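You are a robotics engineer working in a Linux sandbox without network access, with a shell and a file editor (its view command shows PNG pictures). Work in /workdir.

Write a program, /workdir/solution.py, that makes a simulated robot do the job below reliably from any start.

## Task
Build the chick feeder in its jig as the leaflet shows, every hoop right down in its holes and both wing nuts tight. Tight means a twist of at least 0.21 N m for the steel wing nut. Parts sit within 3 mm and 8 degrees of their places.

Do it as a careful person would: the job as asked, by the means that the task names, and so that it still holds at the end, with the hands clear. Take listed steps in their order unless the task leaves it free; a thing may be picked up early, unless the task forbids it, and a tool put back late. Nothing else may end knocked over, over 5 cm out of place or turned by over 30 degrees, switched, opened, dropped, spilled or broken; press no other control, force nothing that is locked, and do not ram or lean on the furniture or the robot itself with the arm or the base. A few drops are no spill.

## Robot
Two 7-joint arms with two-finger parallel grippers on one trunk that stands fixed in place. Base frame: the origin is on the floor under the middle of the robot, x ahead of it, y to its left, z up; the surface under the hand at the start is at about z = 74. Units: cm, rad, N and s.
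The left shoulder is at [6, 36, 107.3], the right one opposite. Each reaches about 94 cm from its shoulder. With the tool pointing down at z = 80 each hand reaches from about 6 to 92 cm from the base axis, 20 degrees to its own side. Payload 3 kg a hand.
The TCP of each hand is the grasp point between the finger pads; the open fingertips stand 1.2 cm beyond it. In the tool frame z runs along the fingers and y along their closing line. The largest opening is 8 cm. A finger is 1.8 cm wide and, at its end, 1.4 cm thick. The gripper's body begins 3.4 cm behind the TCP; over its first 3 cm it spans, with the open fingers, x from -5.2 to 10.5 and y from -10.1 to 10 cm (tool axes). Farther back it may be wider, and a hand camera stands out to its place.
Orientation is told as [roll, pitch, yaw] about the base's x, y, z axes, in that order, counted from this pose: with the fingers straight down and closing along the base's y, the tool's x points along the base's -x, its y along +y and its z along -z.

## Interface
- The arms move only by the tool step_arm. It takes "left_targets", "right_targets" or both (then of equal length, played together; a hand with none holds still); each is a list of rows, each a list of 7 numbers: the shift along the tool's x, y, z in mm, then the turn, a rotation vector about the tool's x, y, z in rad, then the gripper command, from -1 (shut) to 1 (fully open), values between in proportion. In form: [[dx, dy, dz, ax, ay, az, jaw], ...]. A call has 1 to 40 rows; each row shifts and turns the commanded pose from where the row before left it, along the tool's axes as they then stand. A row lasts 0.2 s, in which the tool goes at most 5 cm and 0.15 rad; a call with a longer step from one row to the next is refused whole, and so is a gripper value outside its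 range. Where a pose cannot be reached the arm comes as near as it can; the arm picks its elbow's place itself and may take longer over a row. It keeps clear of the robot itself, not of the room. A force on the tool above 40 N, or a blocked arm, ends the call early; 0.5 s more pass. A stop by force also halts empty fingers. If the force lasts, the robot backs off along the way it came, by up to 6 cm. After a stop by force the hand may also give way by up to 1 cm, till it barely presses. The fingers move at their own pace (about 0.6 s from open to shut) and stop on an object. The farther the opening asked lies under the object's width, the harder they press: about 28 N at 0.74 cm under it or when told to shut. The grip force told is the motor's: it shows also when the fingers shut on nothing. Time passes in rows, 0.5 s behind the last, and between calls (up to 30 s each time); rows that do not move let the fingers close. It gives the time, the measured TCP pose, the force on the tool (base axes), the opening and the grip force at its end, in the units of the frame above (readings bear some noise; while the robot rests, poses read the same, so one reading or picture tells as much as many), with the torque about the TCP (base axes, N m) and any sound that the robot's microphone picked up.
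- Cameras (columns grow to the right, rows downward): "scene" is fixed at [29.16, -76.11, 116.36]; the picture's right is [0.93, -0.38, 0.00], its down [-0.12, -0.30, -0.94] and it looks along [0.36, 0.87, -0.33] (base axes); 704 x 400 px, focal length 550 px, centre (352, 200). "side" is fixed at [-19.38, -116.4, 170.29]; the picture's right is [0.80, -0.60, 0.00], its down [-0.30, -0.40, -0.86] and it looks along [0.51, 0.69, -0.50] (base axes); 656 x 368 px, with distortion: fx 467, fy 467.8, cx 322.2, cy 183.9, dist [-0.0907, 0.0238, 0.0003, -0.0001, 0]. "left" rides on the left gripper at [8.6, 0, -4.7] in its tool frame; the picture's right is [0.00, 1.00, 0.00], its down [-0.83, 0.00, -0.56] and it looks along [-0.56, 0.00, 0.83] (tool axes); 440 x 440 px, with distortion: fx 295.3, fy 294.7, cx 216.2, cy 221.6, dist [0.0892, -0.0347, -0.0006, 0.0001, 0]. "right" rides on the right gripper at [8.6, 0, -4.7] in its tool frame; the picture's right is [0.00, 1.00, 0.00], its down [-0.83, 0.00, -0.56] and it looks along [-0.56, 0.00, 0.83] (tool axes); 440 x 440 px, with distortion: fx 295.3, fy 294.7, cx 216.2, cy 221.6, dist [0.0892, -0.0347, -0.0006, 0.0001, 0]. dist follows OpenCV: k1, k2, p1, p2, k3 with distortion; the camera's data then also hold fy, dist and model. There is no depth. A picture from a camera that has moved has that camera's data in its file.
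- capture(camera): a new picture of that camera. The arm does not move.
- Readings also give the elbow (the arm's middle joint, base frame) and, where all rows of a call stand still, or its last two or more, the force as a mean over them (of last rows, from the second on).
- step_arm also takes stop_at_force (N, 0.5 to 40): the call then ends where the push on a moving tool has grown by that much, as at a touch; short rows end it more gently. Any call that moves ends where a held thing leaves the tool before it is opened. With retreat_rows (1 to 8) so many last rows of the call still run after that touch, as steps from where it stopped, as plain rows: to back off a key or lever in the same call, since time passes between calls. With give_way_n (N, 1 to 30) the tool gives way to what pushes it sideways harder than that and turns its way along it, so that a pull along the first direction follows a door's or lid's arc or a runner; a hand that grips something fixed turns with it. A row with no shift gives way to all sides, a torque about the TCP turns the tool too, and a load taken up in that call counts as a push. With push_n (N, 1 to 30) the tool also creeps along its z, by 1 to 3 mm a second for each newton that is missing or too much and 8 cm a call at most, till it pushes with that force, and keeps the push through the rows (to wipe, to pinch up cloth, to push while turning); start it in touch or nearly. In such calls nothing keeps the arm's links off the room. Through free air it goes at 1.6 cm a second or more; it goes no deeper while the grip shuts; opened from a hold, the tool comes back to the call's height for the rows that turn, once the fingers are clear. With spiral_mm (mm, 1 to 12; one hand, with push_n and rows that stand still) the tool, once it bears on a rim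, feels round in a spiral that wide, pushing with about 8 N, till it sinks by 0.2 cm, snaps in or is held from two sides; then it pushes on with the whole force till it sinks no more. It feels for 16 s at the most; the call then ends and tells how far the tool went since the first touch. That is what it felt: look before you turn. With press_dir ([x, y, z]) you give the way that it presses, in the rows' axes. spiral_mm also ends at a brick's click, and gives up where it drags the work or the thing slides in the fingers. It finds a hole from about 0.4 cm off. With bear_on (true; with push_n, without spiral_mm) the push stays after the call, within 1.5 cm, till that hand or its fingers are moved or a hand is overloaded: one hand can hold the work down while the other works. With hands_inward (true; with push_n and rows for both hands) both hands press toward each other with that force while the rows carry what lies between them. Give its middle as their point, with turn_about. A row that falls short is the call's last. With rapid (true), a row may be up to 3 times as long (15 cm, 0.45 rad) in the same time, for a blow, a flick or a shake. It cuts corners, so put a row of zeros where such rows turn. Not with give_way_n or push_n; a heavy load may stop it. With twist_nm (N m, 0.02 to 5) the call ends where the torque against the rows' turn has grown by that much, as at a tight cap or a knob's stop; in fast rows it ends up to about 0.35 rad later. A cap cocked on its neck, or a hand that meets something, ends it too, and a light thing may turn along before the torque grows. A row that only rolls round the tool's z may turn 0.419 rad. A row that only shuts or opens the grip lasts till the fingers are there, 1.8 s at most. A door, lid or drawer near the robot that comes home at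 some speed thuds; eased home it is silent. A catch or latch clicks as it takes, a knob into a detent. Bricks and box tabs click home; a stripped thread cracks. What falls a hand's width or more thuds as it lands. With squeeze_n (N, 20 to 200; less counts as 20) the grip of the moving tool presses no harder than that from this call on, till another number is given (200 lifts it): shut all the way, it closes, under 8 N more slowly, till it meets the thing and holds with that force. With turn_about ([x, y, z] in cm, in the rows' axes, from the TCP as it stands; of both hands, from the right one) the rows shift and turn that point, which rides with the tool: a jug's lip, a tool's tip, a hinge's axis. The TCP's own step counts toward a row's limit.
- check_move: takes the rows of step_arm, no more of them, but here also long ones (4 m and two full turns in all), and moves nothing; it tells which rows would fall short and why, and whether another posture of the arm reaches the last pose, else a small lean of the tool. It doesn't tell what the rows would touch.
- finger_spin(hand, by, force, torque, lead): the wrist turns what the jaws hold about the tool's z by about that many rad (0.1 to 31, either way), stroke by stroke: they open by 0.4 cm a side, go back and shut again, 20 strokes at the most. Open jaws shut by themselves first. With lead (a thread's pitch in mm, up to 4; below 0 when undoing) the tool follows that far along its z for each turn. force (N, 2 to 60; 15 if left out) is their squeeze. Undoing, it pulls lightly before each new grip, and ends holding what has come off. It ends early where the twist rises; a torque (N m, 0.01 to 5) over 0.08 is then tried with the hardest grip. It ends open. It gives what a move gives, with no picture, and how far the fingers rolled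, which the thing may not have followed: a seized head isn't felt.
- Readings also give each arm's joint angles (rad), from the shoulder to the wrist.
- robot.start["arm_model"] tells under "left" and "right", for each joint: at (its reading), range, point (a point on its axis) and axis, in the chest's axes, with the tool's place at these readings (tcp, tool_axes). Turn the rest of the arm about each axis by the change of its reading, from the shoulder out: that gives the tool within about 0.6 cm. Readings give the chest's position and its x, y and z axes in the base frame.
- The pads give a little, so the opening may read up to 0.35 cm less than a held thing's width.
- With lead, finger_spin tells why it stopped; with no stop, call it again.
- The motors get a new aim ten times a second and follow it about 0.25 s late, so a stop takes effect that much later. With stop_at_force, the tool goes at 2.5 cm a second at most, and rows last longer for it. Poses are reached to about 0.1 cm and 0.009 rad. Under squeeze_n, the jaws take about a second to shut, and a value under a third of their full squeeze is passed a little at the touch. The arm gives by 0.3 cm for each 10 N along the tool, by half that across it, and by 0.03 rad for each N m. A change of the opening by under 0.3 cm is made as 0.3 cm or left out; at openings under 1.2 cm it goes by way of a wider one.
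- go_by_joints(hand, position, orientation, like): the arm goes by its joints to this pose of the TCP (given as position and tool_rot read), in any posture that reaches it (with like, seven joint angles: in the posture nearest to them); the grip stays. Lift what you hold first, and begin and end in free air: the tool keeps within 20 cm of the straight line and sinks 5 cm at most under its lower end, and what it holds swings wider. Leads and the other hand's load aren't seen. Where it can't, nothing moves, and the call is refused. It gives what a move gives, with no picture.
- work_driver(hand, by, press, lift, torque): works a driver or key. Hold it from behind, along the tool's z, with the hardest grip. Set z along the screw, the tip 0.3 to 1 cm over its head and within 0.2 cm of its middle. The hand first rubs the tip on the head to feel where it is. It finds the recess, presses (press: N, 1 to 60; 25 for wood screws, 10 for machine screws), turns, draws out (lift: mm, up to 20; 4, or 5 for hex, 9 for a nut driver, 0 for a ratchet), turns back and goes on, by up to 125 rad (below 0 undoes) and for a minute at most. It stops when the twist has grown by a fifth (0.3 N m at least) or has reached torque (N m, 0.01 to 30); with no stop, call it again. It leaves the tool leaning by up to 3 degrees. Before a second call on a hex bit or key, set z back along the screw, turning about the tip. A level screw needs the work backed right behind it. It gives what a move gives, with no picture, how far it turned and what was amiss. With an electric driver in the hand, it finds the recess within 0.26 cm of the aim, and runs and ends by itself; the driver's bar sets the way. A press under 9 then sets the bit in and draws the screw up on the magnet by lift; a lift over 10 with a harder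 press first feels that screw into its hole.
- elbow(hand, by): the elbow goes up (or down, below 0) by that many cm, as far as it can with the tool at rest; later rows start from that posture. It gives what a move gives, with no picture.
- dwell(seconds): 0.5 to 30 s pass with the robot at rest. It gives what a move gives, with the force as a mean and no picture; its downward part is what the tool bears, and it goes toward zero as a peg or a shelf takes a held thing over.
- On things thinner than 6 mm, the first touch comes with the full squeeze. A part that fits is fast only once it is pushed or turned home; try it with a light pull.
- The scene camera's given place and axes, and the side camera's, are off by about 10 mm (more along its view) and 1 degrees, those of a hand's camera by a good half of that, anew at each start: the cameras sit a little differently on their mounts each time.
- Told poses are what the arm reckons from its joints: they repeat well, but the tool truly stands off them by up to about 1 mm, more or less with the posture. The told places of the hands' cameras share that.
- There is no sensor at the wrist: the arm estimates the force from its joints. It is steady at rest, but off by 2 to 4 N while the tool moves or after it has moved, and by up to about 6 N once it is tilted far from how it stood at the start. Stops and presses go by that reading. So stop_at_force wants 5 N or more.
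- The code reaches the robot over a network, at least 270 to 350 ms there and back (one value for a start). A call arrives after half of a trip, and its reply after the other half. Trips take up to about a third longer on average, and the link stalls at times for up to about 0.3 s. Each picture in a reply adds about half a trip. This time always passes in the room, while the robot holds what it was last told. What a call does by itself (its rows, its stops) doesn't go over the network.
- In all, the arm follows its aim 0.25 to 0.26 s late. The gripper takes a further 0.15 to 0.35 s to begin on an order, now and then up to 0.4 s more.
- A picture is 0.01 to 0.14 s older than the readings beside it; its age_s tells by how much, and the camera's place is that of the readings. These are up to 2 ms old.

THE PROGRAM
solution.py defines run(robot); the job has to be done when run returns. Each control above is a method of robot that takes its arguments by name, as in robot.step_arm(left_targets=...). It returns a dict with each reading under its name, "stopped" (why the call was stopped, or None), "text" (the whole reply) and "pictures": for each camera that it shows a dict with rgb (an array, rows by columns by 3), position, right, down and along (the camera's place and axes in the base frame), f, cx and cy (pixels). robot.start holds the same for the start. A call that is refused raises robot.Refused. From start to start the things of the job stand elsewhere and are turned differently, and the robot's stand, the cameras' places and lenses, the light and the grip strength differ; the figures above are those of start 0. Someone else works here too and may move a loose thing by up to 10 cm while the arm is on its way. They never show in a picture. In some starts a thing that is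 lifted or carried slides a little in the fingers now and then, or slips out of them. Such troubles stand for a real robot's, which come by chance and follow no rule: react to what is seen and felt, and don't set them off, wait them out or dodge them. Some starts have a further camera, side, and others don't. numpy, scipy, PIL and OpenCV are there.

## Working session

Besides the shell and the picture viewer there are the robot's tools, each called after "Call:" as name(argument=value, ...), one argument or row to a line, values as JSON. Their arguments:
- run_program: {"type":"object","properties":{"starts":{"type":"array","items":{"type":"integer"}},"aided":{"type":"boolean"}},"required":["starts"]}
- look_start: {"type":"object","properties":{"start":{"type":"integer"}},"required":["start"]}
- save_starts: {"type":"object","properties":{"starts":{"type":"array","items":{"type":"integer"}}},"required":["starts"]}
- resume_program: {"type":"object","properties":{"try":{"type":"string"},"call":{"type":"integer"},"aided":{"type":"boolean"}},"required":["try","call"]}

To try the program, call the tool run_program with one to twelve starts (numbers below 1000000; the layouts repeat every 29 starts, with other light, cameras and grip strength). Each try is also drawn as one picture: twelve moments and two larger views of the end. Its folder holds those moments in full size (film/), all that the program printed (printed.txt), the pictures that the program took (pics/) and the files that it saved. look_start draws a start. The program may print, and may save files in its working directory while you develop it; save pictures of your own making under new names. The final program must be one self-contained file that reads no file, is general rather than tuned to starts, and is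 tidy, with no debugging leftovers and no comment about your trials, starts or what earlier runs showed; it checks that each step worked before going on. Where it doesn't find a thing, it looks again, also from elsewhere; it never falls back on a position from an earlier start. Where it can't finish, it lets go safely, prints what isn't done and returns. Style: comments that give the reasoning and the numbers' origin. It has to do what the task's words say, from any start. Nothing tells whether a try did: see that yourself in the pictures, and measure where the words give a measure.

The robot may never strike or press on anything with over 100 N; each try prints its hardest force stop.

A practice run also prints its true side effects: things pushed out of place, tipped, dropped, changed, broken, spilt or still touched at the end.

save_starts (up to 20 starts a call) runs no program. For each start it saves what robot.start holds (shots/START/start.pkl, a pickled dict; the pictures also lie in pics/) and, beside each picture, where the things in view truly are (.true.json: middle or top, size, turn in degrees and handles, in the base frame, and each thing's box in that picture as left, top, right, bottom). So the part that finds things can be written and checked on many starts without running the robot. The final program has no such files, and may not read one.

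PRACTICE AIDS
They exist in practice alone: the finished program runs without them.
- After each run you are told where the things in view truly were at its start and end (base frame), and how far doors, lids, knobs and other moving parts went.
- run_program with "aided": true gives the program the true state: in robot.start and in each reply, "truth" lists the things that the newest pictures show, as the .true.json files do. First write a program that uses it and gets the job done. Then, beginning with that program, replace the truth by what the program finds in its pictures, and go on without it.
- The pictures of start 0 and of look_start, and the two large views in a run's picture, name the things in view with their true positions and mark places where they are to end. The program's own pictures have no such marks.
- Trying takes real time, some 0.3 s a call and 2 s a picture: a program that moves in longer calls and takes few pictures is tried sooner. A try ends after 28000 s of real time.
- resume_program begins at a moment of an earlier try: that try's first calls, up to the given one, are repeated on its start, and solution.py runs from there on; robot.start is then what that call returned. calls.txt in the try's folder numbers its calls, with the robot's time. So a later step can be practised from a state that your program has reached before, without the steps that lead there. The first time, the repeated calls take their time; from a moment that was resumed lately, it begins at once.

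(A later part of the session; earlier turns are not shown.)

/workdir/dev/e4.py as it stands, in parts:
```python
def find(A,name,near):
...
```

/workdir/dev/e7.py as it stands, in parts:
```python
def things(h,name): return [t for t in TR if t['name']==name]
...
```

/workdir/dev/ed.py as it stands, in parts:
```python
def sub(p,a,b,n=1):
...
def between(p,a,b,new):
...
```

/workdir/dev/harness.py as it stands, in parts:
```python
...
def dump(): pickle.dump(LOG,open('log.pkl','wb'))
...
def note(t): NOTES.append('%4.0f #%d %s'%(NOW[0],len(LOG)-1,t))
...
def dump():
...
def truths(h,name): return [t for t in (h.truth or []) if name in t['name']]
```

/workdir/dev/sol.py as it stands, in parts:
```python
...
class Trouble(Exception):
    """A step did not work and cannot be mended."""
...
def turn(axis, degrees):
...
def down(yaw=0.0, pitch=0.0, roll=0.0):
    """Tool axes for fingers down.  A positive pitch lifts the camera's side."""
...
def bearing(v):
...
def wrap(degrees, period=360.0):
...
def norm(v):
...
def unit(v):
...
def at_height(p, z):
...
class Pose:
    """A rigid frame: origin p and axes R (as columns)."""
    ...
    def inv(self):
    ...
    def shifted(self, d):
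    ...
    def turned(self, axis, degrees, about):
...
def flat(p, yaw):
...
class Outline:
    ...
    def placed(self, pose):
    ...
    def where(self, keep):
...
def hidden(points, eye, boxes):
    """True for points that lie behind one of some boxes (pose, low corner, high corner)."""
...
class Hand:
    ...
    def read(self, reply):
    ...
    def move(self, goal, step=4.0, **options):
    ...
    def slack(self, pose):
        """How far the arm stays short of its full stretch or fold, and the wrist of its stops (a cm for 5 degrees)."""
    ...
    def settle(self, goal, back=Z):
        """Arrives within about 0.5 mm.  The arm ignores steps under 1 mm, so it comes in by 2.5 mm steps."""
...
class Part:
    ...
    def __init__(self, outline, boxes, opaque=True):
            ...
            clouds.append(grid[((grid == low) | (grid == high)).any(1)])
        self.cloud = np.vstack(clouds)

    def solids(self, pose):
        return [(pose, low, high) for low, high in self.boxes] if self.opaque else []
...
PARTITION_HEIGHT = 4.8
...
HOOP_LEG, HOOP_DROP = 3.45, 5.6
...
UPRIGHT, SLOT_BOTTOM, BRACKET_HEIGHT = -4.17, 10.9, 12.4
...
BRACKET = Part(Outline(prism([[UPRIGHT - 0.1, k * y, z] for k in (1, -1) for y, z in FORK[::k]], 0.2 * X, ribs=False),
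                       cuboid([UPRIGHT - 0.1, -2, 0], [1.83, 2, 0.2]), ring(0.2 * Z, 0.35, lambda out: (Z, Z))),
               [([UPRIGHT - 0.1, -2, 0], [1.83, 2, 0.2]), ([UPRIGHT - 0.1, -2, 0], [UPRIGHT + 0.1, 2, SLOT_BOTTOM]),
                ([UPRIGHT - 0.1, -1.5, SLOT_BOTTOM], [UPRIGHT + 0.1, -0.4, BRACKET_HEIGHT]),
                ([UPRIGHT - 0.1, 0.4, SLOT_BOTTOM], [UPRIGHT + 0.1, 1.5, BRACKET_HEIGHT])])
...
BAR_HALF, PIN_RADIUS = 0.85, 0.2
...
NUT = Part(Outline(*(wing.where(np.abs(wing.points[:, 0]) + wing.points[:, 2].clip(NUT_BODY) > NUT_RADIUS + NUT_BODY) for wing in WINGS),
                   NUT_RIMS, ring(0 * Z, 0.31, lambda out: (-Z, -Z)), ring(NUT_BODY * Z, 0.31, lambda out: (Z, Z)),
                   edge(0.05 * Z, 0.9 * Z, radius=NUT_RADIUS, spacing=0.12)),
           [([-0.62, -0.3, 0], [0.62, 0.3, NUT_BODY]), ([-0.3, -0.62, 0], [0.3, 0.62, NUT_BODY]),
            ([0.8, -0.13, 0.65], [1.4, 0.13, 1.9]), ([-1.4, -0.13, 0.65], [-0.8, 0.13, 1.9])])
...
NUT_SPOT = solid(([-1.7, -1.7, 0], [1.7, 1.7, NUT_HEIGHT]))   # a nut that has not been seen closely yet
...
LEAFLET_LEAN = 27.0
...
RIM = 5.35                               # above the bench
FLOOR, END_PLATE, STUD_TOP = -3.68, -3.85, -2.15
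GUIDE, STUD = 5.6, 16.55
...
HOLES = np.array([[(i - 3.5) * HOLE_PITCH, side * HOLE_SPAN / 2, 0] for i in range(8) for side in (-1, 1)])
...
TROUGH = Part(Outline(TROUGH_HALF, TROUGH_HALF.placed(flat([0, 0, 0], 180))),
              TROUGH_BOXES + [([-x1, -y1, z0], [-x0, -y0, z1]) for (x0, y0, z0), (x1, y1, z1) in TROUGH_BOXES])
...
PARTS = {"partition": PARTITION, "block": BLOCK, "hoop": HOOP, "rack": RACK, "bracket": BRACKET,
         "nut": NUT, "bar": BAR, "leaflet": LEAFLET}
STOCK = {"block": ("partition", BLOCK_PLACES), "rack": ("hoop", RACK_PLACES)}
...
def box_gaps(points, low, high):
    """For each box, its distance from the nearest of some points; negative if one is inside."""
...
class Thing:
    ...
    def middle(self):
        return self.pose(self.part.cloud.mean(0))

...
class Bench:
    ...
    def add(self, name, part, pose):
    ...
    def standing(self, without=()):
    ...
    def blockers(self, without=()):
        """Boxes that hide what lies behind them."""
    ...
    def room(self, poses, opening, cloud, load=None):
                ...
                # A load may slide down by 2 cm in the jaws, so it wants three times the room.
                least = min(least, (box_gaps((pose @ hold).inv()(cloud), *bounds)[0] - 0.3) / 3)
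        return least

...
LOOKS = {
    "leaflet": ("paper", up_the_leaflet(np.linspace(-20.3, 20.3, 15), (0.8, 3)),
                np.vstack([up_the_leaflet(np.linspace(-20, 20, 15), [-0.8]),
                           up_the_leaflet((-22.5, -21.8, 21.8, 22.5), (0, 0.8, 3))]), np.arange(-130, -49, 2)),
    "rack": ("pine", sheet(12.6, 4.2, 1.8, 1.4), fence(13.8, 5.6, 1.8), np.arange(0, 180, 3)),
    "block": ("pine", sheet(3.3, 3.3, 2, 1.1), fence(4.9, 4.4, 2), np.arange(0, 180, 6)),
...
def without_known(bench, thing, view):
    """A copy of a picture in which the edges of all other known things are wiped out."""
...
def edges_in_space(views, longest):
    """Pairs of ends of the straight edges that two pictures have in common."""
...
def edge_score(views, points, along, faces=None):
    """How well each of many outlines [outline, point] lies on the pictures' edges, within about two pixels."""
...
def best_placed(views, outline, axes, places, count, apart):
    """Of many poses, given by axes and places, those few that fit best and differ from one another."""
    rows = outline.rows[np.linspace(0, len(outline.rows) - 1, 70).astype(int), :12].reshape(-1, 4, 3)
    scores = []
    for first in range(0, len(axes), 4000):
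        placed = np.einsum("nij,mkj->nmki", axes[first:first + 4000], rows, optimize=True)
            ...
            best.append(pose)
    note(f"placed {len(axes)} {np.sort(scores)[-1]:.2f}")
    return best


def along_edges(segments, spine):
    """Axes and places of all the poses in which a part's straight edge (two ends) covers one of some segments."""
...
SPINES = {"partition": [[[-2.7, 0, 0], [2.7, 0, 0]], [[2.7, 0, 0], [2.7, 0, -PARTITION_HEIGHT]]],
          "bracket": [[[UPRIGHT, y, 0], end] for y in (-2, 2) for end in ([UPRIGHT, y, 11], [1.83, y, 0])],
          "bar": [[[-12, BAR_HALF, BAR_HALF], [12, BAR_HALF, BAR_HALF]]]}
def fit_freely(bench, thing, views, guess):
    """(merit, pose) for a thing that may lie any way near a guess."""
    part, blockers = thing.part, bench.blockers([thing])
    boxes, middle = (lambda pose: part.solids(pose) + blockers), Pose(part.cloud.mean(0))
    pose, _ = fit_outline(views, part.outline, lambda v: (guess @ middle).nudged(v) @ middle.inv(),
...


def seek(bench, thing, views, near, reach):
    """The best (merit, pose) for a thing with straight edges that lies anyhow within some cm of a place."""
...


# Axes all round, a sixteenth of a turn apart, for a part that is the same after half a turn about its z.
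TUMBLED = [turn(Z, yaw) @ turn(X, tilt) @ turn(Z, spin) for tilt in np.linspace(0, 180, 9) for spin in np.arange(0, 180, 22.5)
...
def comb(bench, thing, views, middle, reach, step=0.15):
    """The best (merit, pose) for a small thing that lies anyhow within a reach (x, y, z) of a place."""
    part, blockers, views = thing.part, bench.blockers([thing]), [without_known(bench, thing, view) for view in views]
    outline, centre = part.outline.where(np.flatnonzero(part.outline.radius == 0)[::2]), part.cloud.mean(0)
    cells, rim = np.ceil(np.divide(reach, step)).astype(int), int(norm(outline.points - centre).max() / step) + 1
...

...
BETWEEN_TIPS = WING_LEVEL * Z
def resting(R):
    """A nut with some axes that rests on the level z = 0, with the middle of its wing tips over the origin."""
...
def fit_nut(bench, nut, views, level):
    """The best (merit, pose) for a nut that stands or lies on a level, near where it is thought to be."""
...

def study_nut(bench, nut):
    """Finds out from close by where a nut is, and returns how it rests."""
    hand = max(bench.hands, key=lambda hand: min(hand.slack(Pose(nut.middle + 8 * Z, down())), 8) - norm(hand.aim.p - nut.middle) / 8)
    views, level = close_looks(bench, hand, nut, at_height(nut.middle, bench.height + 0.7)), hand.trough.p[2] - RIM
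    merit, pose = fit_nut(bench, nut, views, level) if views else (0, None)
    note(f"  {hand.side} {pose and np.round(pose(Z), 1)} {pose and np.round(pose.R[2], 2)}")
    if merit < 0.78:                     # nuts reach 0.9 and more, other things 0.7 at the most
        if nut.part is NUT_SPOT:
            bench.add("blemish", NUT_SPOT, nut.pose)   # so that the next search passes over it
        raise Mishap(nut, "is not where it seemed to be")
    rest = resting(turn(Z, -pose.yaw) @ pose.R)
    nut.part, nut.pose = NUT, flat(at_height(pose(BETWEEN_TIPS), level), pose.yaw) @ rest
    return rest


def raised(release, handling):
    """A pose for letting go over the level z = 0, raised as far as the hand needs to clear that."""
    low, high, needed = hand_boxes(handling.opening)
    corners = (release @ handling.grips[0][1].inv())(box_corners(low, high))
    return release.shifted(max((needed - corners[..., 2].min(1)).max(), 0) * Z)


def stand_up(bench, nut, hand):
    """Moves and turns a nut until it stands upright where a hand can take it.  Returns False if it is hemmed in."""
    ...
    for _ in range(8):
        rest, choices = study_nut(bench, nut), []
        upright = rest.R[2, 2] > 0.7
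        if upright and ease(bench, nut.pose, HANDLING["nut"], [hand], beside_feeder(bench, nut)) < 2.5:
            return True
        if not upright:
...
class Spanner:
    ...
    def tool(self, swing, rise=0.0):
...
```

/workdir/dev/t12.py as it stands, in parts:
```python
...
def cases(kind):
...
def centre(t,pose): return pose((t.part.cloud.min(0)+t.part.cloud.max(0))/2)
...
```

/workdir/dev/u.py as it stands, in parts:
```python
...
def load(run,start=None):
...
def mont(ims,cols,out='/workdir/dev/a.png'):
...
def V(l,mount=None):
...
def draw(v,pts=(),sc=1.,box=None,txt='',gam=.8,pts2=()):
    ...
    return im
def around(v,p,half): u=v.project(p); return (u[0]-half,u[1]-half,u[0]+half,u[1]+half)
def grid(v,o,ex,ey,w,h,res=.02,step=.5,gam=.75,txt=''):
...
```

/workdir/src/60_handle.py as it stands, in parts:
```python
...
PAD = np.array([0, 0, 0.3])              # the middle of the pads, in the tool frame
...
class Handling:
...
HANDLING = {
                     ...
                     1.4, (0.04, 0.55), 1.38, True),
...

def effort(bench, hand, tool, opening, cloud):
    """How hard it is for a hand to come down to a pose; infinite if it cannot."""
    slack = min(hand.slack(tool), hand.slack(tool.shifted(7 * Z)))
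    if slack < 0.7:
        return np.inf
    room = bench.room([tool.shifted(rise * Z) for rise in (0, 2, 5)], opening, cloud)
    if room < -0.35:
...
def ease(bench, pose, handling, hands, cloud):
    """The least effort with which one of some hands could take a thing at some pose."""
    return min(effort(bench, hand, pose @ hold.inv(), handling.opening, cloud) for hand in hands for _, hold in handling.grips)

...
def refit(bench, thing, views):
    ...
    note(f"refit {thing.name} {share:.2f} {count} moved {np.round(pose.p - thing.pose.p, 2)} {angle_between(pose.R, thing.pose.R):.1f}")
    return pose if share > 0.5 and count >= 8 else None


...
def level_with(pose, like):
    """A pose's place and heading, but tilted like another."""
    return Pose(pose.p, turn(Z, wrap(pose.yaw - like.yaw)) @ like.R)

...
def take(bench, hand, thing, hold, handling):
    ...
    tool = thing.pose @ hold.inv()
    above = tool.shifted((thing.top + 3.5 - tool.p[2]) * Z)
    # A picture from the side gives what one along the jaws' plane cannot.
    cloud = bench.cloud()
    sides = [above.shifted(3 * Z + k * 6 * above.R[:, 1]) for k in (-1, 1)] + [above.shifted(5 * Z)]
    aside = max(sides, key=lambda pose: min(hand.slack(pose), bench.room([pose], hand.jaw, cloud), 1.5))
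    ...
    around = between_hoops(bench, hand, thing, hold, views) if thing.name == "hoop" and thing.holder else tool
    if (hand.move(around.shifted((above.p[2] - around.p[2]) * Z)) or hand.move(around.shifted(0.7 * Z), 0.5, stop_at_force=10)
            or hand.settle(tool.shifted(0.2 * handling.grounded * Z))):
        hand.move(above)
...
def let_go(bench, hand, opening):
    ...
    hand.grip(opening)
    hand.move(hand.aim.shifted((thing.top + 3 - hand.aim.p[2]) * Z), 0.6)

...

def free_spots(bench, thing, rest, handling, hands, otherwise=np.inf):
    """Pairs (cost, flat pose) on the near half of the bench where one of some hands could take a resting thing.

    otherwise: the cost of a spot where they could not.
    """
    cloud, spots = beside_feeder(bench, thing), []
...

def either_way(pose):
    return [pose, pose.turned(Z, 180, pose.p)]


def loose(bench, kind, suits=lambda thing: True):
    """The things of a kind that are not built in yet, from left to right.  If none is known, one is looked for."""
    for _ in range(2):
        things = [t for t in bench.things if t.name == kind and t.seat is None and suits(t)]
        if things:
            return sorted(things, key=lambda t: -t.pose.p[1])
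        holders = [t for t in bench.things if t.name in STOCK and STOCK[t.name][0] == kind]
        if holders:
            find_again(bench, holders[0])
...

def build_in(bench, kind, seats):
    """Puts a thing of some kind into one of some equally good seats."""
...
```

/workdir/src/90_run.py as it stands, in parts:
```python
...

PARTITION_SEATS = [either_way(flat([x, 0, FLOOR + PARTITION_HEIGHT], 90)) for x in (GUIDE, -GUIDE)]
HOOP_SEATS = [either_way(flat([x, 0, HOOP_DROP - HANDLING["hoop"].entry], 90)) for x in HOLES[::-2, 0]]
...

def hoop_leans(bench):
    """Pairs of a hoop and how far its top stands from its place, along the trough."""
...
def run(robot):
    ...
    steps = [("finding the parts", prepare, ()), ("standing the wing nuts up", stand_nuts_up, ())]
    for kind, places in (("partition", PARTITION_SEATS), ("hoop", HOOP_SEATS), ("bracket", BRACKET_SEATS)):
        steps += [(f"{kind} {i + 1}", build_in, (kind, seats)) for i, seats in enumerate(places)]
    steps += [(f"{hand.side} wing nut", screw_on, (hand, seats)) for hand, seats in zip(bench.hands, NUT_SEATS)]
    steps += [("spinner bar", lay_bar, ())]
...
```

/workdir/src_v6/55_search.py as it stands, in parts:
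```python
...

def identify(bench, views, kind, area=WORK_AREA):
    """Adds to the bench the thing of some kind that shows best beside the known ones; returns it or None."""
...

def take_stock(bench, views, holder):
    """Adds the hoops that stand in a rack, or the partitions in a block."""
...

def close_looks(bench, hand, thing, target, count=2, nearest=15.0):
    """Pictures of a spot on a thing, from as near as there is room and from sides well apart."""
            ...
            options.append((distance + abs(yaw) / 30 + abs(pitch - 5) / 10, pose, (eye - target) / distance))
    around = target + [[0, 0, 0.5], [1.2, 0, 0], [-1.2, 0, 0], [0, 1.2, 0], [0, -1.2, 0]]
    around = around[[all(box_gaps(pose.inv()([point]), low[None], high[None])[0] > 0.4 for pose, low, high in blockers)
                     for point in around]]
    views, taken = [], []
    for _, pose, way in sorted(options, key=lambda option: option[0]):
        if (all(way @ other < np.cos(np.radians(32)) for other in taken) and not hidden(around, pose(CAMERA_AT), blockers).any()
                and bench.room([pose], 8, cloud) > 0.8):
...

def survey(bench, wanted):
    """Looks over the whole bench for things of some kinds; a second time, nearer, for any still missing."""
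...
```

```bash
cd /workdir; cp -r src src_v7; cd dev; python3 - <<'E'
from ed import *
import re
# ---- search: split identify
between('55_search','def identify(','def take_stock(','''def recognise(bench, views, kind, area=WORK_AREA):
    """The pose of the thing of some kind that shows best beside the known ones, or None."""
    guesses = candidates(views, kind, bench.standing(), bench.height, area, 8 if kind == "nut" else 3)
    if kind == "nut":
        # Too small for more than its place from afar.  Grey patches on the bench's far edge are less likely.
        score, pose = max(guesses, key=lambda guess: guess[0] - 0.3 * (norm(guess[1].p[:2]) > 88))
        return pose if score > 0.35 else None
    if kind == "leaflet":
        guesses = [(score, pose @ Pose([0, 0, 0], turn(X, -LEAFLET_LEAN))) for score, pose in guesses]
    elif kind == "bar":
        guesses = [(score, pose.shifted(BAR_HALF * Z)) for score, pose in guesses]
    elif kind == "block":                # nearly square, so its colours leave a quarter turn open
        guesses += [(score, pose.turned(Z, 90, pose.p)) for score, pose in guesses]
    elif kind == "bracket":              # its upright may mirror the wood, so the colours leave open at which end it is
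        guesses += [(score, pose.turned(Z, 180, pose(-1.22 * X))) for score, pose in guesses]
    merit, pose = best_fit(views, PARTS[kind].outline, guesses, PARTS[kind].solids, bench.blockers())
    return pose if merit >= -0.1 else None


def identify(bench, views, kind, area=WORK_AREA):
    """Adds a thing of some kind to the bench, with all that stands in it.  False if the pictures show none."""
    pose = recognise(bench, views, kind, area)
    if pose:
        thing = bench.add(kind, PARTS[kind], pose)
        if kind in STOCK:
            take_stock(bench, views, thing)
    return bool(pose)


''')
sub('35_parts','"nut": NUT, "bar"','"nut": NUT_SPOT, "bar"')
s=open('../src/55_search.py').read()
s=s[:s.index('def survey(')]+'''def surveys(bench):
    """Pictures of the whole bench; and if more are asked for, these and nearer ones."""
    views = []
    for distance, spots in ((38, ((48, 8, 22), (48, 33, 22), (74, 30, 26), (74, 6, 28), (76, 4, 4))),
                            (30, ((42, 2, 22), (42, 24, 22), (50, 46, 22), (66, 46, 22), (62, 26, 34),
                                  (80, 36, 22), (80, 18, 22), (78, 2, 26)))):
        for hand in bench.hands:
            views += overview(bench, hand, [(x, y * hand.sign, pitch) for x, y, pitch in spots], distance)
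        yield views


def survey(bench, missing):
    """Looks over the whole bench for things of some kinds.  Returns those that it does not find."""
    for views in surveys(bench):
        # Large things first: what they hide is then left out of the search for the small ones.
        missing = [kind for kind in missing if not identify(bench, views, kind)]
        if not missing:
            break
    return missing


def around(bench, place, reach):
    """Four pictures of the bench near a place, and the area (xs, ys) within a reach of it."""
    area = [np.clip([middle - reach, middle + reach], *limits) for middle, limits in zip(place, ((26, 96), (-66, 60)))]
    x, y = np.clip(place[:2], (40, -50), (76, 50))
    spots = (x, y - 8, 26), (x, y + 8, 26), (x + 3, y + 8, 4), (x + 3, y - 8, 4)
    return overview(bench, bench.left if y > 0 else bench.right, spots, 36), area
'''
s=s.replace("def close_looks(",'''def nearest_hand(bench, place):
    return max(bench.hands, key=lambda hand: min(hand.slack(Pose(place + 8 * Z, down())), 8) - norm(hand.aim.p - place) / 8)


def close_looks(''').replace("around = target + [[0","spot = target + [[0").replace("around = around[[all(","spot = spot[[all(").replace("for point in around]]","for point in spot]]").replace("                     for point in spot]]","                 for point in spot]]").replace("hidden(around, pose","hidden(spot, pose").replace("def around(","def look_around(")
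open('../src/55_search.py','w').write(s)

# ---- seek with extra guesses
between('57_lost','def seek(','# Axes all round','''def seek(bench, thing, views, near, reach, likely):
    """Pairs (merit, pose), the best first, for a thing that lies anyhow within some cm of a place, or in a likely pose."""
    views = [without_known(bench, thing, view) for view in views]
    guesses = [pose for pose in likely if norm((pose(thing.part.centre) - near)[:2]) < reach]
    if thing.name in SPINES and len(views) > 1:
        spines, chosen = np.array(SPINES[thing.name], float), []
        segments = edges_in_space(views, norm(spines[:, 1] - spines[:, 0]).max())
        heights = segments[..., 2] - bench.height
        segments = segments[(heights.min(1) > -0.4) & (heights.max(1) < 22) & (norm((segments.mean(1) - near)[:, :2]) < reach)]
        ways = segments[:, 1] - segments[:, 0]
        merit = edge_score(views, np.linspace(segments[:, 0], segments[:, 1], 16, axis=1), unit(ways)[:, None]) * norm(ways) ** 0.5
        for segment in segments[np.argsort(-merit)]:
            if len(chosen) < 60 and all(min(norm(segment - other).max(), norm(segment[::-1] - other).max()) > 0.5 for other in chosen):
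                chosen.append(segment)
        axes, places = map(np.vstack, zip(*(along_edges(np.reshape(chosen, (-1, 2, 3)), spine) for spine in spines)))
        above = (axes[:, 2] @ thing.part.cloud[::7].T).min(1) + places[:, 2] > bench.height - 0.6
        guesses += best_placed(views, thing.part.outline, axes[above], places[above], 16, 0.4)
    fits = sorted((fit_freely(bench, thing, views, guess) for guess in guesses), key=lambda fit: -fit[0])
    note(f"seek {[(round(fit[0], 2), *np.round(fit[1](thing.part.centre)).astype(int).tolist()) for fit in fits[:4]]}")
    return fits


''')
sub('57_lost','''    scores = []
''','''    scores = [np.zeros(0)]
''')
sub('57_lost','''    note(f"placed {len(axes)} {np.sort(scores)[-1]:.2f}")
''','')
sub('57_lost','Pose(part.cloud.mean(0))','Pose(part.centre)')
sub('57_lost','''    outline, centre = part.outline.where(np.flatnonzero(part.outline.radius == 0)[::2]), part.cloud.mean(0)''','''    outline, centre = part.outline.where(np.flatnonzero(part.outline.radius == 0)[::2]), part.centre''')
sub('35_parts','''        self.cloud = np.vstack(clouds)
''','''        self.cloud = np.vstack(clouds)
        self.centre = self.cloud.mean(0)
''')
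sub('50_bench','self.pose(self.part.cloud.mean(0))','self.pose(self.part.centre)')
sub('50_bench','''                least = min(least, (box_gaps((pose @ hold).inv()(cloud), *bounds)[0] - 0.3) / 3)
''','''                least = min(least, (box_gaps((pose @ hold).inv()(cloud), *bounds)[0] - 0.3) / 3,
                            (pose @ hold)(part.cloud)[:, 2].min() - self.height - 0.3)
''')

# ---- handling: tilted grips
sub('60_handle','''def effort(bench, hand, tool, opening, cloud):
    """How hard it is for a hand to come down to a pose; infinite if it cannot."""
    slack''','''def way_out(tool):
    """The steepest way between the open jaws, scaled to rise by 1 cm."""
    way = Z - tool.R[2, 1] * tool.R[:, 1]
    return way / way[2]


def effort(bench, hand, tool, opening, cloud):
    """How hard it is for a hand to come down to a pose; infinite if it cannot."""
    if tool.R[2, 2] > -0.42 or abs(tool.R[2, 1]) > 0.72:   # pitched by over 65 degrees, or rolled by over 46
        return np.inf
    slack''')
sub('60_handle','[tool.shifted(rise * Z) for rise in (0, 2, 5)], opening, cloud)','[tool.shifted(rise * way_out(tool)) for rise in (0, 2, 5)], opening, cloud)')
sub('60_handle','for hand in hands for _, hold in handling.grips)','for hand in hands for _, hold in handling.grips)')
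sub('60_handle','''    return Pose(pose.p, turn(Z, wrap(pose.yaw - like.yaw)) @ like.R)''','''    return Pose(pose.p, turn(Z, Rotation.from_matrix(pose.R @ like.R.T).as_rotvec(degrees=True)[2]) @ like.R)''')
sub('60_handle','''    above = tool.shifted((thing.top + 3.5 - tool.p[2]) * Z)
    # A picture from the side gives what one along the jaws' plane cannot.
    cloud = bench.cloud()
''','''    out, cloud = way_out(tool), bench.cloud()
    above = tool.shifted((thing.top + 3.5 - tool.p[2]) * out)
    # A picture from the side gives what one along the jaws' plane cannot.
''')
sub('60_handle','''    if (hand.move(around.shifted((above.p[2] - around.p[2]) * Z)) or hand.move(around.shifted(0.7 * Z), 0.5, stop_at_force=10)
            or hand.settle(tool.shifted(0.2 * handling.grounded * Z))):''','''    if (hand.move(around.shifted((above.p[2] - around.p[2]) * out)) or hand.move(around.shifted(0.7 * out), 0.5, stop_at_force=10)
            or hand.settle(tool.shifted(0.2 * handling.grounded * Z), out)):''')
sub('60_handle','''    hand.move(hand.aim.shifted((thing.top + 3 - hand.aim.p[2]) * Z), 0.6)''','''    hand.move(hand.aim.shifted((thing.top + 3 - hand.aim.p[2]) * way_out(hand.aim)), 0.6)''')
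sub('60_handle','''    return pose if share > 0.5 and count >= 8 else None
''','''    if count < 15 and pose.p[2] > bench.height + 1.2 and thing.name == "nut":
        return thing.pose                # hidden behind a wall of the feeder; the jaws will tell
    return pose if share > 0.5 and count >= 8 else None
''')
sub('60_handle','''def free_spots(bench, thing, rest, handling, hands, otherwise=np.inf):
    """Pairs (cost, flat pose) on the near half of the bench where one of some hands could take a resting thing.

    otherwise: the cost of a spot where they could not.
    """''','''def free_spots(bench, thing, rest, handling, hands, otherwise=np.inf):
    """Pairs (cost, flat pose) on the near half of the bench where one of some hands could take a resting thing.

    otherwise: the cost of a spot where they could not.
    """''')
sub('60_handle','''    return min(effort(bench, hand, pose @ hold.inv(), handling.opening, cloud) for hand in hands for _, hold in handling.grips)''','''    return min((effort(bench, hand, pose @ hold.inv(), handling.opening, cloud) for hand in hands for _, hold in handling.grips),
               default=np.inf)''')
# loose/persist/build_in move to the recovery file
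s=open('../src/60_handle.py').read()
i=s.index('def loose('); tail=s[i:]; open('../src/60_handle.py','w').write(s[:i].rstrip()+'\n')
open('/tmp/tail.py','w').write(tail)
E
cat ed.py
```

```text
def sub(p,a,b,n=1):
    p='/workdir/src/'+p.removesuffix('.py')+'.py'; s=open(p).read(); assert s.count(a)>=1,(p,a[:80]); open(p,'w').write(s.replace(a,b) if n==0 else s.replace(a,b,n))
def between(p,a,b,new):
    p='/workdir/src/'+p.removesuffix('.py')+'.py'; s=open(p).read(); i=s.index(a); j=s.index(b,i+1) if b else len(s); open(p,'w').write(s[:i]+new+s[j:])
```

```bash
cd /workdir/dev; python3 - <<'E'
from ed import *
tail=open('/tmp/tail.py').read()
i=tail.index('def build_in(')
open('../src/75_recover.py','w').write('''

# ------------------------------------------------------------ after a mishap

def nut_places(bench, near):
    """Pairs (part, pose) for a lost nut, the likeliest first: on the bench near a place, on the feeder, anywhere."""
    def spots(views, area, count):
        return ((NUT_SPOT, pose) for pose in itertools.islice(iter(lambda: recognise(bench, views, "nut", area), None), count))

    yield from spots(*look_around(bench, near, 18), 2)
    nut = Thing("nut", NUT, None)
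    for place in sorted(bench.trough.pose([[x, 0, FLOOR + 0.7] for x in (-STUD, -8, 0, 8, STUD)]), key=lambda p: norm(p - near)):
        if norm((place - near)[:2]) < 30:
            views = close_looks(bench, nearest_hand(bench, place), nut, place, 3, 19)
            merit, pose = comb(bench, nut, views, place, (7, 4.5, 1.2))
            if merit > 0.6:
                yield NUT, pose
    for views in surveys(bench):
        yield from spots(views, WORK_AREA, 3)


def find_nut(bench, near):
    """Adds a lost nut to the bench again.  False if it is not to be found."""
    found, wrong = False, []
    for part, pose in nut_places(bench, near):
        nut = bench.add("nut", part, pose)
        found = study_nut(bench, nut) is not None
        if found:
            break
        wrong.append(nut)                # it stays for now, so that the search passes over it
    bench.things = [t for t in bench.things if t not in wrong]
    return found


def resting_on(part, R):
    """A part with some axes that rests on the level z = 0, with its middle over the origin."""
    return Pose(-R @ part.centre - ((part.cloud - part.centre) @ R[2]).min() * Z, R)


def all_round(points, closing):
    """Grips on some points of a part, from all sides, with the jaws closing along one of its axes."""
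    axes = Rotation.align_vectors([closing], [Y])[0].as_matrix()
    turns = [axes @ turn(Y, angle) @ turn(Z, flip) for angle in range(0, 360, 10) for flip in (0, 180)]
    return [(0, Pose(point - R @ PAD, R).inv()) for point in points for R in turns]


# How a fallen thing may be taken, and the ways in which it can rest, in the order of the regrips that they still need.
FALLEN = {
    "bracket": ([Handling(all_round([[UPRIGHT, y, z] for y in (-1.3, 1.3) for z in (3, 5.5, 8, 9.8)], X)
                          + all_round([[x, y, 0.1] for x in (-1.5, 0.9) for y in (-1.2, 1.2)], Z), 2.6, (0.04, 0.45)),
                 Handling(all_round([[UPRIGHT, 0, z] for z in (3, 5.5, 8, 9.8)] + [[-1.5, 0, 0.1], [0.9, 0, 0.1]], Y), 6.0, (3.6, 4.3))],
                [[np.eye(3)], [turn(X, 90), turn(X, -90)], [turn(Y, -90)]]),
    "bar": ([Handling([grip for closing, up in ((Y, Z), (Z, Y))
                       for grip in all_round([x * X + k * 0.3 * up for x in (-6, -2, 2, 6) for k in (-1, 1)], closing)], 3.4, (1.3, 2.5))],
            [[turn(X, roll) for roll in range(0, 360, 90)]])}


def regrips_needed(bench, thing):
    """Its rank among the ways to rest; one more than the last if it leans, or if a bar is not on the bench."""
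    ranks = FALLEN[thing.name][1]
    raised = thing.name == "bar" and thing.middle[2] > bench.height + BAR_HALF + 0.4
    return next((rank for rank, rests in enumerate(ranks)
                 if not raised and any(R[2] @ thing.pose.R[2] > np.cos(np.radians(8)) for R in rests)), len(ranks))


def plan_regrip(bench, thing):
    """The easiest (choice, handling) that brings a fallen thing to a better rest, or else to a freer spot; or None."""
    handlings, ranks = FALLEN[thing.name]
    targets = []
    for rank, rests in enumerate(ranks[:regrips_needed(bench, thing) + 1]):
        for rest in (resting_on(thing.part, R) for R in rests):
            spots = free_spots(bench, thing, rest, HANDLING[thing.name], bench.hands, otherwise=4)
            targets += [(cost + 10 * rank, spot @ rest) for cost, spot in spots[:40]]
    choices = [(plan(bench, [thing], handling, sorted(targets, key=lambda target: target[0])), handling) for handling in handlings]
    return min((choice for choice in choices if choice[0]), key=lambda choice: choice[0][0], default=None)


def regrip(bench, thing):
    found = plan_regrip(bench, thing)
    if found is None:
        raise Trouble(f"no hand can get at the fallen {thing.name}")
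    (_, hand, _, hold, target), handling = found
    note(f"regrip {hand.side} {found[0][0]:.1f} rank {regrips_needed(bench, thing)} open {handling.opening} at {np.round(hold.inv()(PAD), 1)} z {np.round((thing.pose @ hold.inv()).R[:, 2], 2)} -> {np.round((target @ hold.inv()).R[:, 2], 2)} {np.round(target.p)} {np.round(target.R[2], 1)}")
    pick(bench, hand, thing, hold, handling)
    set_down(bench, hand, target, handling.opening)


def find_fallen(bench, thing):
    """Finds a thing that may lie anyhow near where it was last, and notes its pose.  False if it does not."""
    near, likely = thing.middle, [thing.pose] + [bench.trough.pose @ seats[0] for seats in SEATS.get(thing.name, ())]
    thing.pose, best, tried = None, (0.48, None), []
    views, area = look_around(bench, near, 25)
    guesses = [pose for _, pose in seek(bench, thing, views, near, 28, likely)]
    if thing.name in LOOKS:
        guesses.insert(0, recognise(bench, views, thing.name, area))
    for guess in filter(None, guesses):
        middle = guess(thing.part.centre)
        if best[0] < 0.7 and len(tried) < 4 and all(norm(middle - other) > 4 for other in tried):
            thing.pose = guess
            tried.append(middle)
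            close = close_looks(bench, nearest_hand(bench, middle), thing, middle, 3, 19 if thing.name in ("partition", "hoop") else 24)
            best = max([best] + seek(bench, thing, close, middle, 8, [guess] + likely)[:1], key=lambda fit: fit[0])
    # Of the poses that look the same, the one that is nearest to upright.
    same = {"partition": [Pose([0, 0, -PARTITION_HEIGHT], turn(X, 180))],
            "bar": [Pose([0, 0, 0], turn(X, roll)) for roll in (90, 180, 270)]}.get(thing.name, [])
    thing.pose = best[1] and max([best[1]] + [best[1] @ other for other in same], key=lambda pose: pose.R[2, 2])
    note(f"fallen {thing.name} {best[0]:.2f} {thing.pose and (np.round(thing.middle, 1), np.round(thing.pose.R[2], 2))} {[(t['centre'], t['yaw'], t['tilt']) for h in bench.hands for t in truths(h, thing.name) if thing.pose and norm(t['centre'] - thing.middle) < 4][:1]}")
    return thing.pose is not None


def find_again(bench, thing):
    """Forgets where a thing was and looks for it, near there and else everywhere; if it has fallen over, sets it up."""
    if thing.holder or thing.name in STOCK:
        holder, count = thing.holder or thing, sum(t.name == thing.name for t in bench.things)
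        bench.things = [t for t in bench.things if holder not in (t, t.holder)]
        views, area = look_around(bench, holder.pose.p, 14)
        if not identify(bench, views, holder.name, area) and survey(bench, [holder.name]):
            raise Trouble(f"the {holder.name} is not to be found")
        if sum(t.name == thing.name for t in bench.things) >= count:
            return
        thing = bench.add(thing.name, thing.part, thing.pose)
    if thing.name == "nut":
        bench.things.remove(thing)
        found = find_nut(bench, thing.middle)
    else:
        for _ in range(6):
            found = find_fallen(bench, thing)
            if not found or thing.name not in FALLEN or not regrips_needed(bench, thing):
                break
            try:
                regrip(bench, thing)
            except Mishap as mishap:
                print(f"{mishap}: looking again")
        if not found:
            bench.things.remove(thing)
            found = thing.name in LOOKS and not survey(bench, [thing.name])
    if not found:
        raise Trouble(f"the {thing.name} is not to be found")


'''+tail[:i].rstrip()+'\n')
s=open('../src/90_run.py').read()
a=s.index('PARTITION_SEATS ='); b=s.index('def hoop_leans')
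s=s[:a]+tail[i:].rstrip()+'\n\n\n'+s[b:]
s=s.replace('''    for kind, places in (("partition", PARTITION_SEATS), ("hoop", HOOP_SEATS), ("bracket", BRACKET_SEATS)):
        steps += [(f"{kind} {i + 1}", build_in, (kind, seats)) for i, seats in enumerate(places)]''','''    for kind in ("partition", "hoop", "bracket"):
        steps += [(f"{kind} {i + 1}", build_in, (kind, seats)) for i, seats in enumerate(SEATS[kind])]''').replace('zip(bench.hands, NUT_SEATS)','zip(bench.hands, SEATS["nut"])')
open('../src/90_run.py','w').write(s)
sub('60_handle','''def either_way(pose):
    return [pose, pose.turned(Z, 180, pose.p)]
''','')
sub('60_handle','''def way_out(tool):''','''def either_way(pose):
    return [pose, pose.turned(Z, 180, pose.p)]


# For each place on the trough, from left to right, the poses in which a thing sits there equally well.
SEATS = {"partition": [either_way(flat([x, 0, FLOOR + PARTITION_HEIGHT], 90)) for x in (GUIDE, -GUIDE)],
         "hoop": [either_way(flat([x, 0, HOOP_DROP - HANDLING["hoop"].entry], 90)) for x in HOLES[::-2, 0]],
         "bracket": [[flat([STUD, 0, END_PLATE], 0)], [flat([-STUD, 0, END_PLATE], 180)]],
         "nut": [either_way(flat([x, 0, STUD_TOP - HANDLING["nut"].entry], 90)) for x in (STUD, -STUD)]}


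def way_out(tool):''')
s=open('../src/60_handle.py').read(); open('../src/60_handle.py','w').write(s.rstrip()+'\n')
between('70_nuts','def study_nut(','def raised(','''def study_nut(bench, nut):
    """Finds out from close by where a nut is.  Returns how it rests, or None if it is not there."""
    hand, middle = nearest_hand(bench, nut.middle), nut.middle
    level, merit = hand.trough.p[2] - RIM, 0
    if (np.abs(bench.trough.pose.inv()(middle)) > np.abs(TROUGH.cloud).max(0))[:2].any():
        middle = at_height(middle, bench.height + 0.7)
        views = close_looks(bench, hand, nut, middle)
        merit, pose = fit_nut(bench, nut, views, level) if views else (0, None)
    if merit < 0.78:                     # nuts reach 0.9 and more, other things 0.7 at the most
        # It may have fallen onto the feeder, against something or onto its wing tips.
        nut.part = NUT
        merit, pose = comb(bench, nut, close_looks(bench, hand, nut, middle, 3), middle, (2.5, 2.5, 0.8))
        if merit < 0.7:
            return None
        level = max(level, pose(NUT.outline.points)[:, 2].min())
    note(f"  {hand.side} {np.round(pose(Z), 1)} {np.round(pose.R[2], 2)} level {level - bench.height:.2f} {[(t['centre'], t['tilt']) for t in truths(hand, 'nut') if norm(t['centre'] - pose.p) < 3]}")
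    yaw = bearing(pose.R[:, 0])
    rest = resting(turn(Z, -yaw) @ pose.R)
    nut.part, nut.pose = NUT, flat(at_height(pose(BETWEEN_TIPS), level), yaw) @ rest
    return rest


''')
sub('70_nuts','''    yaw = bearing(pose.R[:, 0])
    rest = resting(turn(Z, -yaw) @ pose.R)
    nut.part, nut.pose = NUT, flat(at_height(pose(BETWEEN_TIPS), level), yaw) @ rest''','''    rest = resting(turn(Z, -pose.yaw) @ pose.R)
    nut.part, nut.pose = NUT, flat(at_height(pose(BETWEEN_TIPS), level), pose.yaw) @ rest''')
sub('70_nuts','''        rest, choices = study_nut(bench, nut), []
''','''        rest, choices = study_nut(bench, nut), []
        if rest is None:
            raise Mishap(nut, "is not where it seemed to be")
''')
sub('70_nuts','''    for hand in bench.hands:
        persist(bench, lambda: stand_up(bench, loose(bench, "nut", lambda nut: nut.part is NUT_SPOT)[0], hand))
''','''    done = []

    def stand_next_up(hand):
        nut = loose(bench, "nut", done)[0]
        stand_up(bench, nut, hand)
        done.append(nut)

    for hand in bench.hands:
        persist(bench, lambda: stand_next_up(hand))
''')
sub('75_recover','def loose(bench, kind, suits=lambda thing: True):','def loose(bench, kind, but=()):')
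sub('75_recover','t.seat is None and suits(t)]','t.seat is None and t not in but]')
E
cd ..; dev/build.sh e20; cd dev; cat > t15.py <<'E'
from t12 import *
# the regrip planner on the recorded drops of brackets
sol.truths=lambda *a:[]
part=int(sys.argv[1]); N=[]; sol.note=lambda t:N.append(t)
import os
for k,(s,B,t,q,drop,close,sv) in enumerate(cases('bracket')):
    if k%2!=part: continue
    B.things=[u for u in B.things if not u.name.startswith('lost')]
    f=f'/tmp/br{k}.pkl'
    if not os.path.exists(f):
        m,p=seek(B,t,[V(l) for l in close],np.array(q['centre']),8,[B.trough.pose@x[0] for x in SEATS['bracket']])[0]; pickle.dump((m,p.p,p.R),open(f,'wb'))
    m,*P=pickle.load(open(f,'rb')); t.pose=Pose(*P); t0=time.time()
    r=regrips_needed(B,t); out=''
    if r:
        f=plan_regrip(B,t)
        if f:
            (c,h,_,hold,tg),hl=f; tl=lambda P:int(np.degrees(np.arccos(-(P@hold.inv()).R[2,2])))
            u=Thing('bracket',BRACKET,tg); out=f'{h.side[0]} c{c:.0f} o{hl.opening} {np.round(hold.inv()(PAD),1)} tilt {tl(t.pose)}->{tl(tg)} roll {(t.pose@hold.inv()).R[2,1]:.1f} rank->{regrips_needed(B,u)}'
        else: out='NONE'
    print(k,s,q['tilt'],'m%.2f e%.1f'%(m,norm(centre(t,t.pose)-q['centre'])),'r',r,out,'%.0fs'%(time.time()-t0),flush=True)
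E
(python3 t15.py 0 > /tmp/a0 2>&1 & python3 t15.py 1 > /tmp/a1 2>&1; wait); sort -n /tmp/a0 /tmp/a1 | cut -c1-130
```

```text
0 0 90 m0.50 e1.2 r 2 r c17 o2.6 [ 0.9 -1.2  0.1] tilt 40->49 roll -0.0 rank->1 8s
1 1 0 m0.82 e0.1 r 0  0s
2 1 109 m0.66 e0.1 r 3 r c17 o2.6 [ 0.9 -1.2  0.1] tilt 34->59 roll -0.3 rank->1 7s
3 2 0 m0.54 e0.1 r 0  0s
4 2 0 m0.91 e0.1 r 0  0s
5 3 55 m0.78 e0.1 r 3 r c7 o6.0 [-4.2  0.   5.5] tilt 5->59 roll 0.0 rank->0 12s
6 3 0 m0.87 e0.1 r 0  0s
7 4 90 m0.84 e0.1 r 3 l c19 o2.6 [ 0.9 -1.2  0.1] tilt 24->39 roll 0.0 rank->1 8s
8 4 74 m0.85 e0.1 r 3 r c16 o2.6 [0.9 1.2 0.1] tilt 60->30 roll 0.3 rank->1 7s
9 6 57 m0.57 e0.1 r 3 r c4 o6.0 [-4.2  0.   9.8] tilt 17->39 roll -0.0 rank->0 8s
10 6 90 m0.81 e0.0 r 2 r c17 o2.6 [ 0.9 -1.2  0.1] tilt 30->59 roll 0.0 rank->1 6s
11 8 77 m0.85 e0.1 r 3 l c5 o6.0 [-4.2  0.   9.8] tilt 16->59 roll -0.1 rank->0 10s
12 8 90 m0.86 e0.1 r 1 r c2 o2.6 [-4.2  1.3  9.8] tilt 30->60 roll -0.0 rank->0 9s
13 9 90 m0.75 e0.1 r 1 r c19 o2.6 [-4.2 -1.3  3. ] tilt 0->0 roll 0.0 rank->1 5s
14 9 0 m0.86 e0.1 r 0  0s
15 10 90 m0.85 e0.1 r 1 r c2 o2.6 [-4.2  1.3  9.8] tilt 59->29 roll 0.0 rank->0 4s
16 10 90 m0.76 e0.1 r 1 r c16 o2.6 [-4.2  1.3  3. ] tilt 9->9 roll -0.0 rank->1 5s
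17 12 67 m0.64 e0.2 r 3 r c3 o2.6 [-4.2 -1.3  9.8] tilt 27->39 roll -0.0 rank->0 6s
18 12 0 m0.49 e10.3 r 3 r c27 o6.0 [0.9 0.  0.1] tilt 35->20 roll 0.3 rank->2 6s
19 13 0 m0.55 e9.5 r 3 l c18 o2.6 [-1.5 -1.2  0.1] tilt 27->9 roll 0.0 rank->1 6s
20 13 90 m0.69 e0.2 r 3 r c16 o2.6 [-4.2  1.3  9.8] tilt 21->9 roll 0.3 rank->1 6s
21 15 90 m0.88 e0.1 r 1 r c3 o2.6 [-4.2  1.3  8. ] tilt 30->60 roll 0.0 rank->0 5s
22 15 99 m0.73 e0.1 r 3 r c19 o2.6 [0.9 1.2 0.1] tilt 52->30 roll -0.2 rank->1 7s
```

```bash
cd /workdir/dev; sed -n 1,36p ../src/20_view.py; sed -n 72,90p ../src/20_view.py; cat > t16.py <<'E'
from t12 import *
sol.note=lambda t:None; ims=[]
for k,(s,B,t,q,drop,close,sv) in enumerate(cases('bracket')):
    if k not in(18,19,0): continue
    B.things=[u for u in B.things if not u.name.startswith('lost')]
    vs=[V(l) for l in close]; ws=[without_known(B,t,v) for v in vs]
    m,*P=pickle.load(open(f'/tmp/br{k}.pkl','rb')); P=Pose(*P)
    S=min((B.trough.pose@x[0] for x in SEATS['bracket']),key=lambda p:norm(p.p-q['centre']))
    f=fit_freely(B,t,ws,S); print(k,f[0],fit_freely(B,t,vs,S)[0],centre(t,f[1])-q['centre'])
    for v in vs: ims.append(draw(v,BRACKET.outline.placed(P).points[::2],.9,None,str(k),pts2=BRACKET.outline.placed(f[1]).points[::3] if k else ()))
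mont(ims,3)
E
python3 t16.py
```

```text
# ------------------------------------------------------------------ pictures

DIRECTIONS = 12                          # that edges are sorted into


class View:
    """One picture of a hand camera, with that camera's calibrated place."""

    def __init__(self, picture, mount, opening, hues, hands):
        self.rgb = np.asarray(picture["rgb"])
        self.opening, self.hues = opening, hues
        self.hands = hands               # as boxes, where they were when it was taken
        u, _, vt = np.linalg.svd(np.column_stack([picture[k] for k in ("right", "down", "along")]))
        self.told = Pose(picture["position"], u @ vt)
        self.K = np.array([[picture["f"], 0, picture["cx"]],
                           [0, picture.get("fy", picture["f"]), picture["cy"]], [0, 0, 1.0]])
        self.dist = np.array(picture.get("dist", np.zeros(5)), float)
        self.cam = self.told.nudged(mount)
        # Logarithms make contrasts the same in light and shade; the 12 keeps
        # the grain of the darkest parts down.
        self.logs = np.log(self.rgb.astype(np.float32) + 12)
        self.bright = self.logs.mean(2)

    def gradients(self):
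        """The change per pixel, across and down, of brightness and of two hues, as shares of the brightness."""
        red, green, blue = cv2.split(self.rgb.astype(np.float32))
        light = (red + green + blue) / 3
        level = cv2.GaussianBlur(light, (0, 0), 2.0) + 12
        # Shadows and grain change the brightness alone, so the hues count more.
        hues = [(one - other) / (cv2.GaussianBlur(light, (0, 0), 0.7) + 12) for one, other in ((red, blue), (red, green))]
        hues = cv2.GaussianBlur(np.dstack(hues), (0, 0), 0.9)
        light = cv2.GaussianBlur(light, (0, 0), 0.6)
        return [np.dstack([cv2.Sobel(light, -1, i, j) / level, cv2.Sobel(hues, -1, i, j) * np.float32([1.5, 0.7])]) / 8
                for i, j in ((1, 0), (0, 1))]

    def rays(self, pixels):
        xy = cv2.undistortPoints(np.reshape(pixels, (-1, 1, 2)).astype(float), self.K, self.dist).reshape(-1, 2)
        return unit(np.c_[xy, np.ones(len(xy))] @ self.cam.R.T).reshape(np.shape(pixels)[:-1] + (3,))

    def on_level(self, pixels, z):
        """Where the pixels' rays meet the height z."""
        rays = self.rays(pixels)
        return self.cam.p + rays * (z - self.cam.p[2]) / np.minimum(rays[..., 2:], -1e-3)

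    def shows(self, pixels, border=4, fingers=True):
        """True for pixels in the picture and not behind the hand's own fingers."""
        u, v = pixels[..., 0], pixels[..., 1]
        rows, columns = self.bright.shape
        inside = (u > border) & (u < columns - border) & (v > border) & (v < rows - border)
        # The fingers fill the rows from 305 down.  Their inner edges lie 26 px
        # from the middle column per cm of half opening; 14 px covers the mount's error.
        between = np.abs(u - self.K[0, 2]) < 13 * self.opening - 14
        return inside & ((v < 305) | between | (not fingers))

0 0.1399651711469604 0.18206490411863233 [1.725 3.493 2.67 ]
18 0.3831920162301614 0.6557891902252068 [ 0.072 -0.131 -0.027]
19 0.39619804598911906 0.7014573407905939 [-0.09  -0.013  0.295]
```

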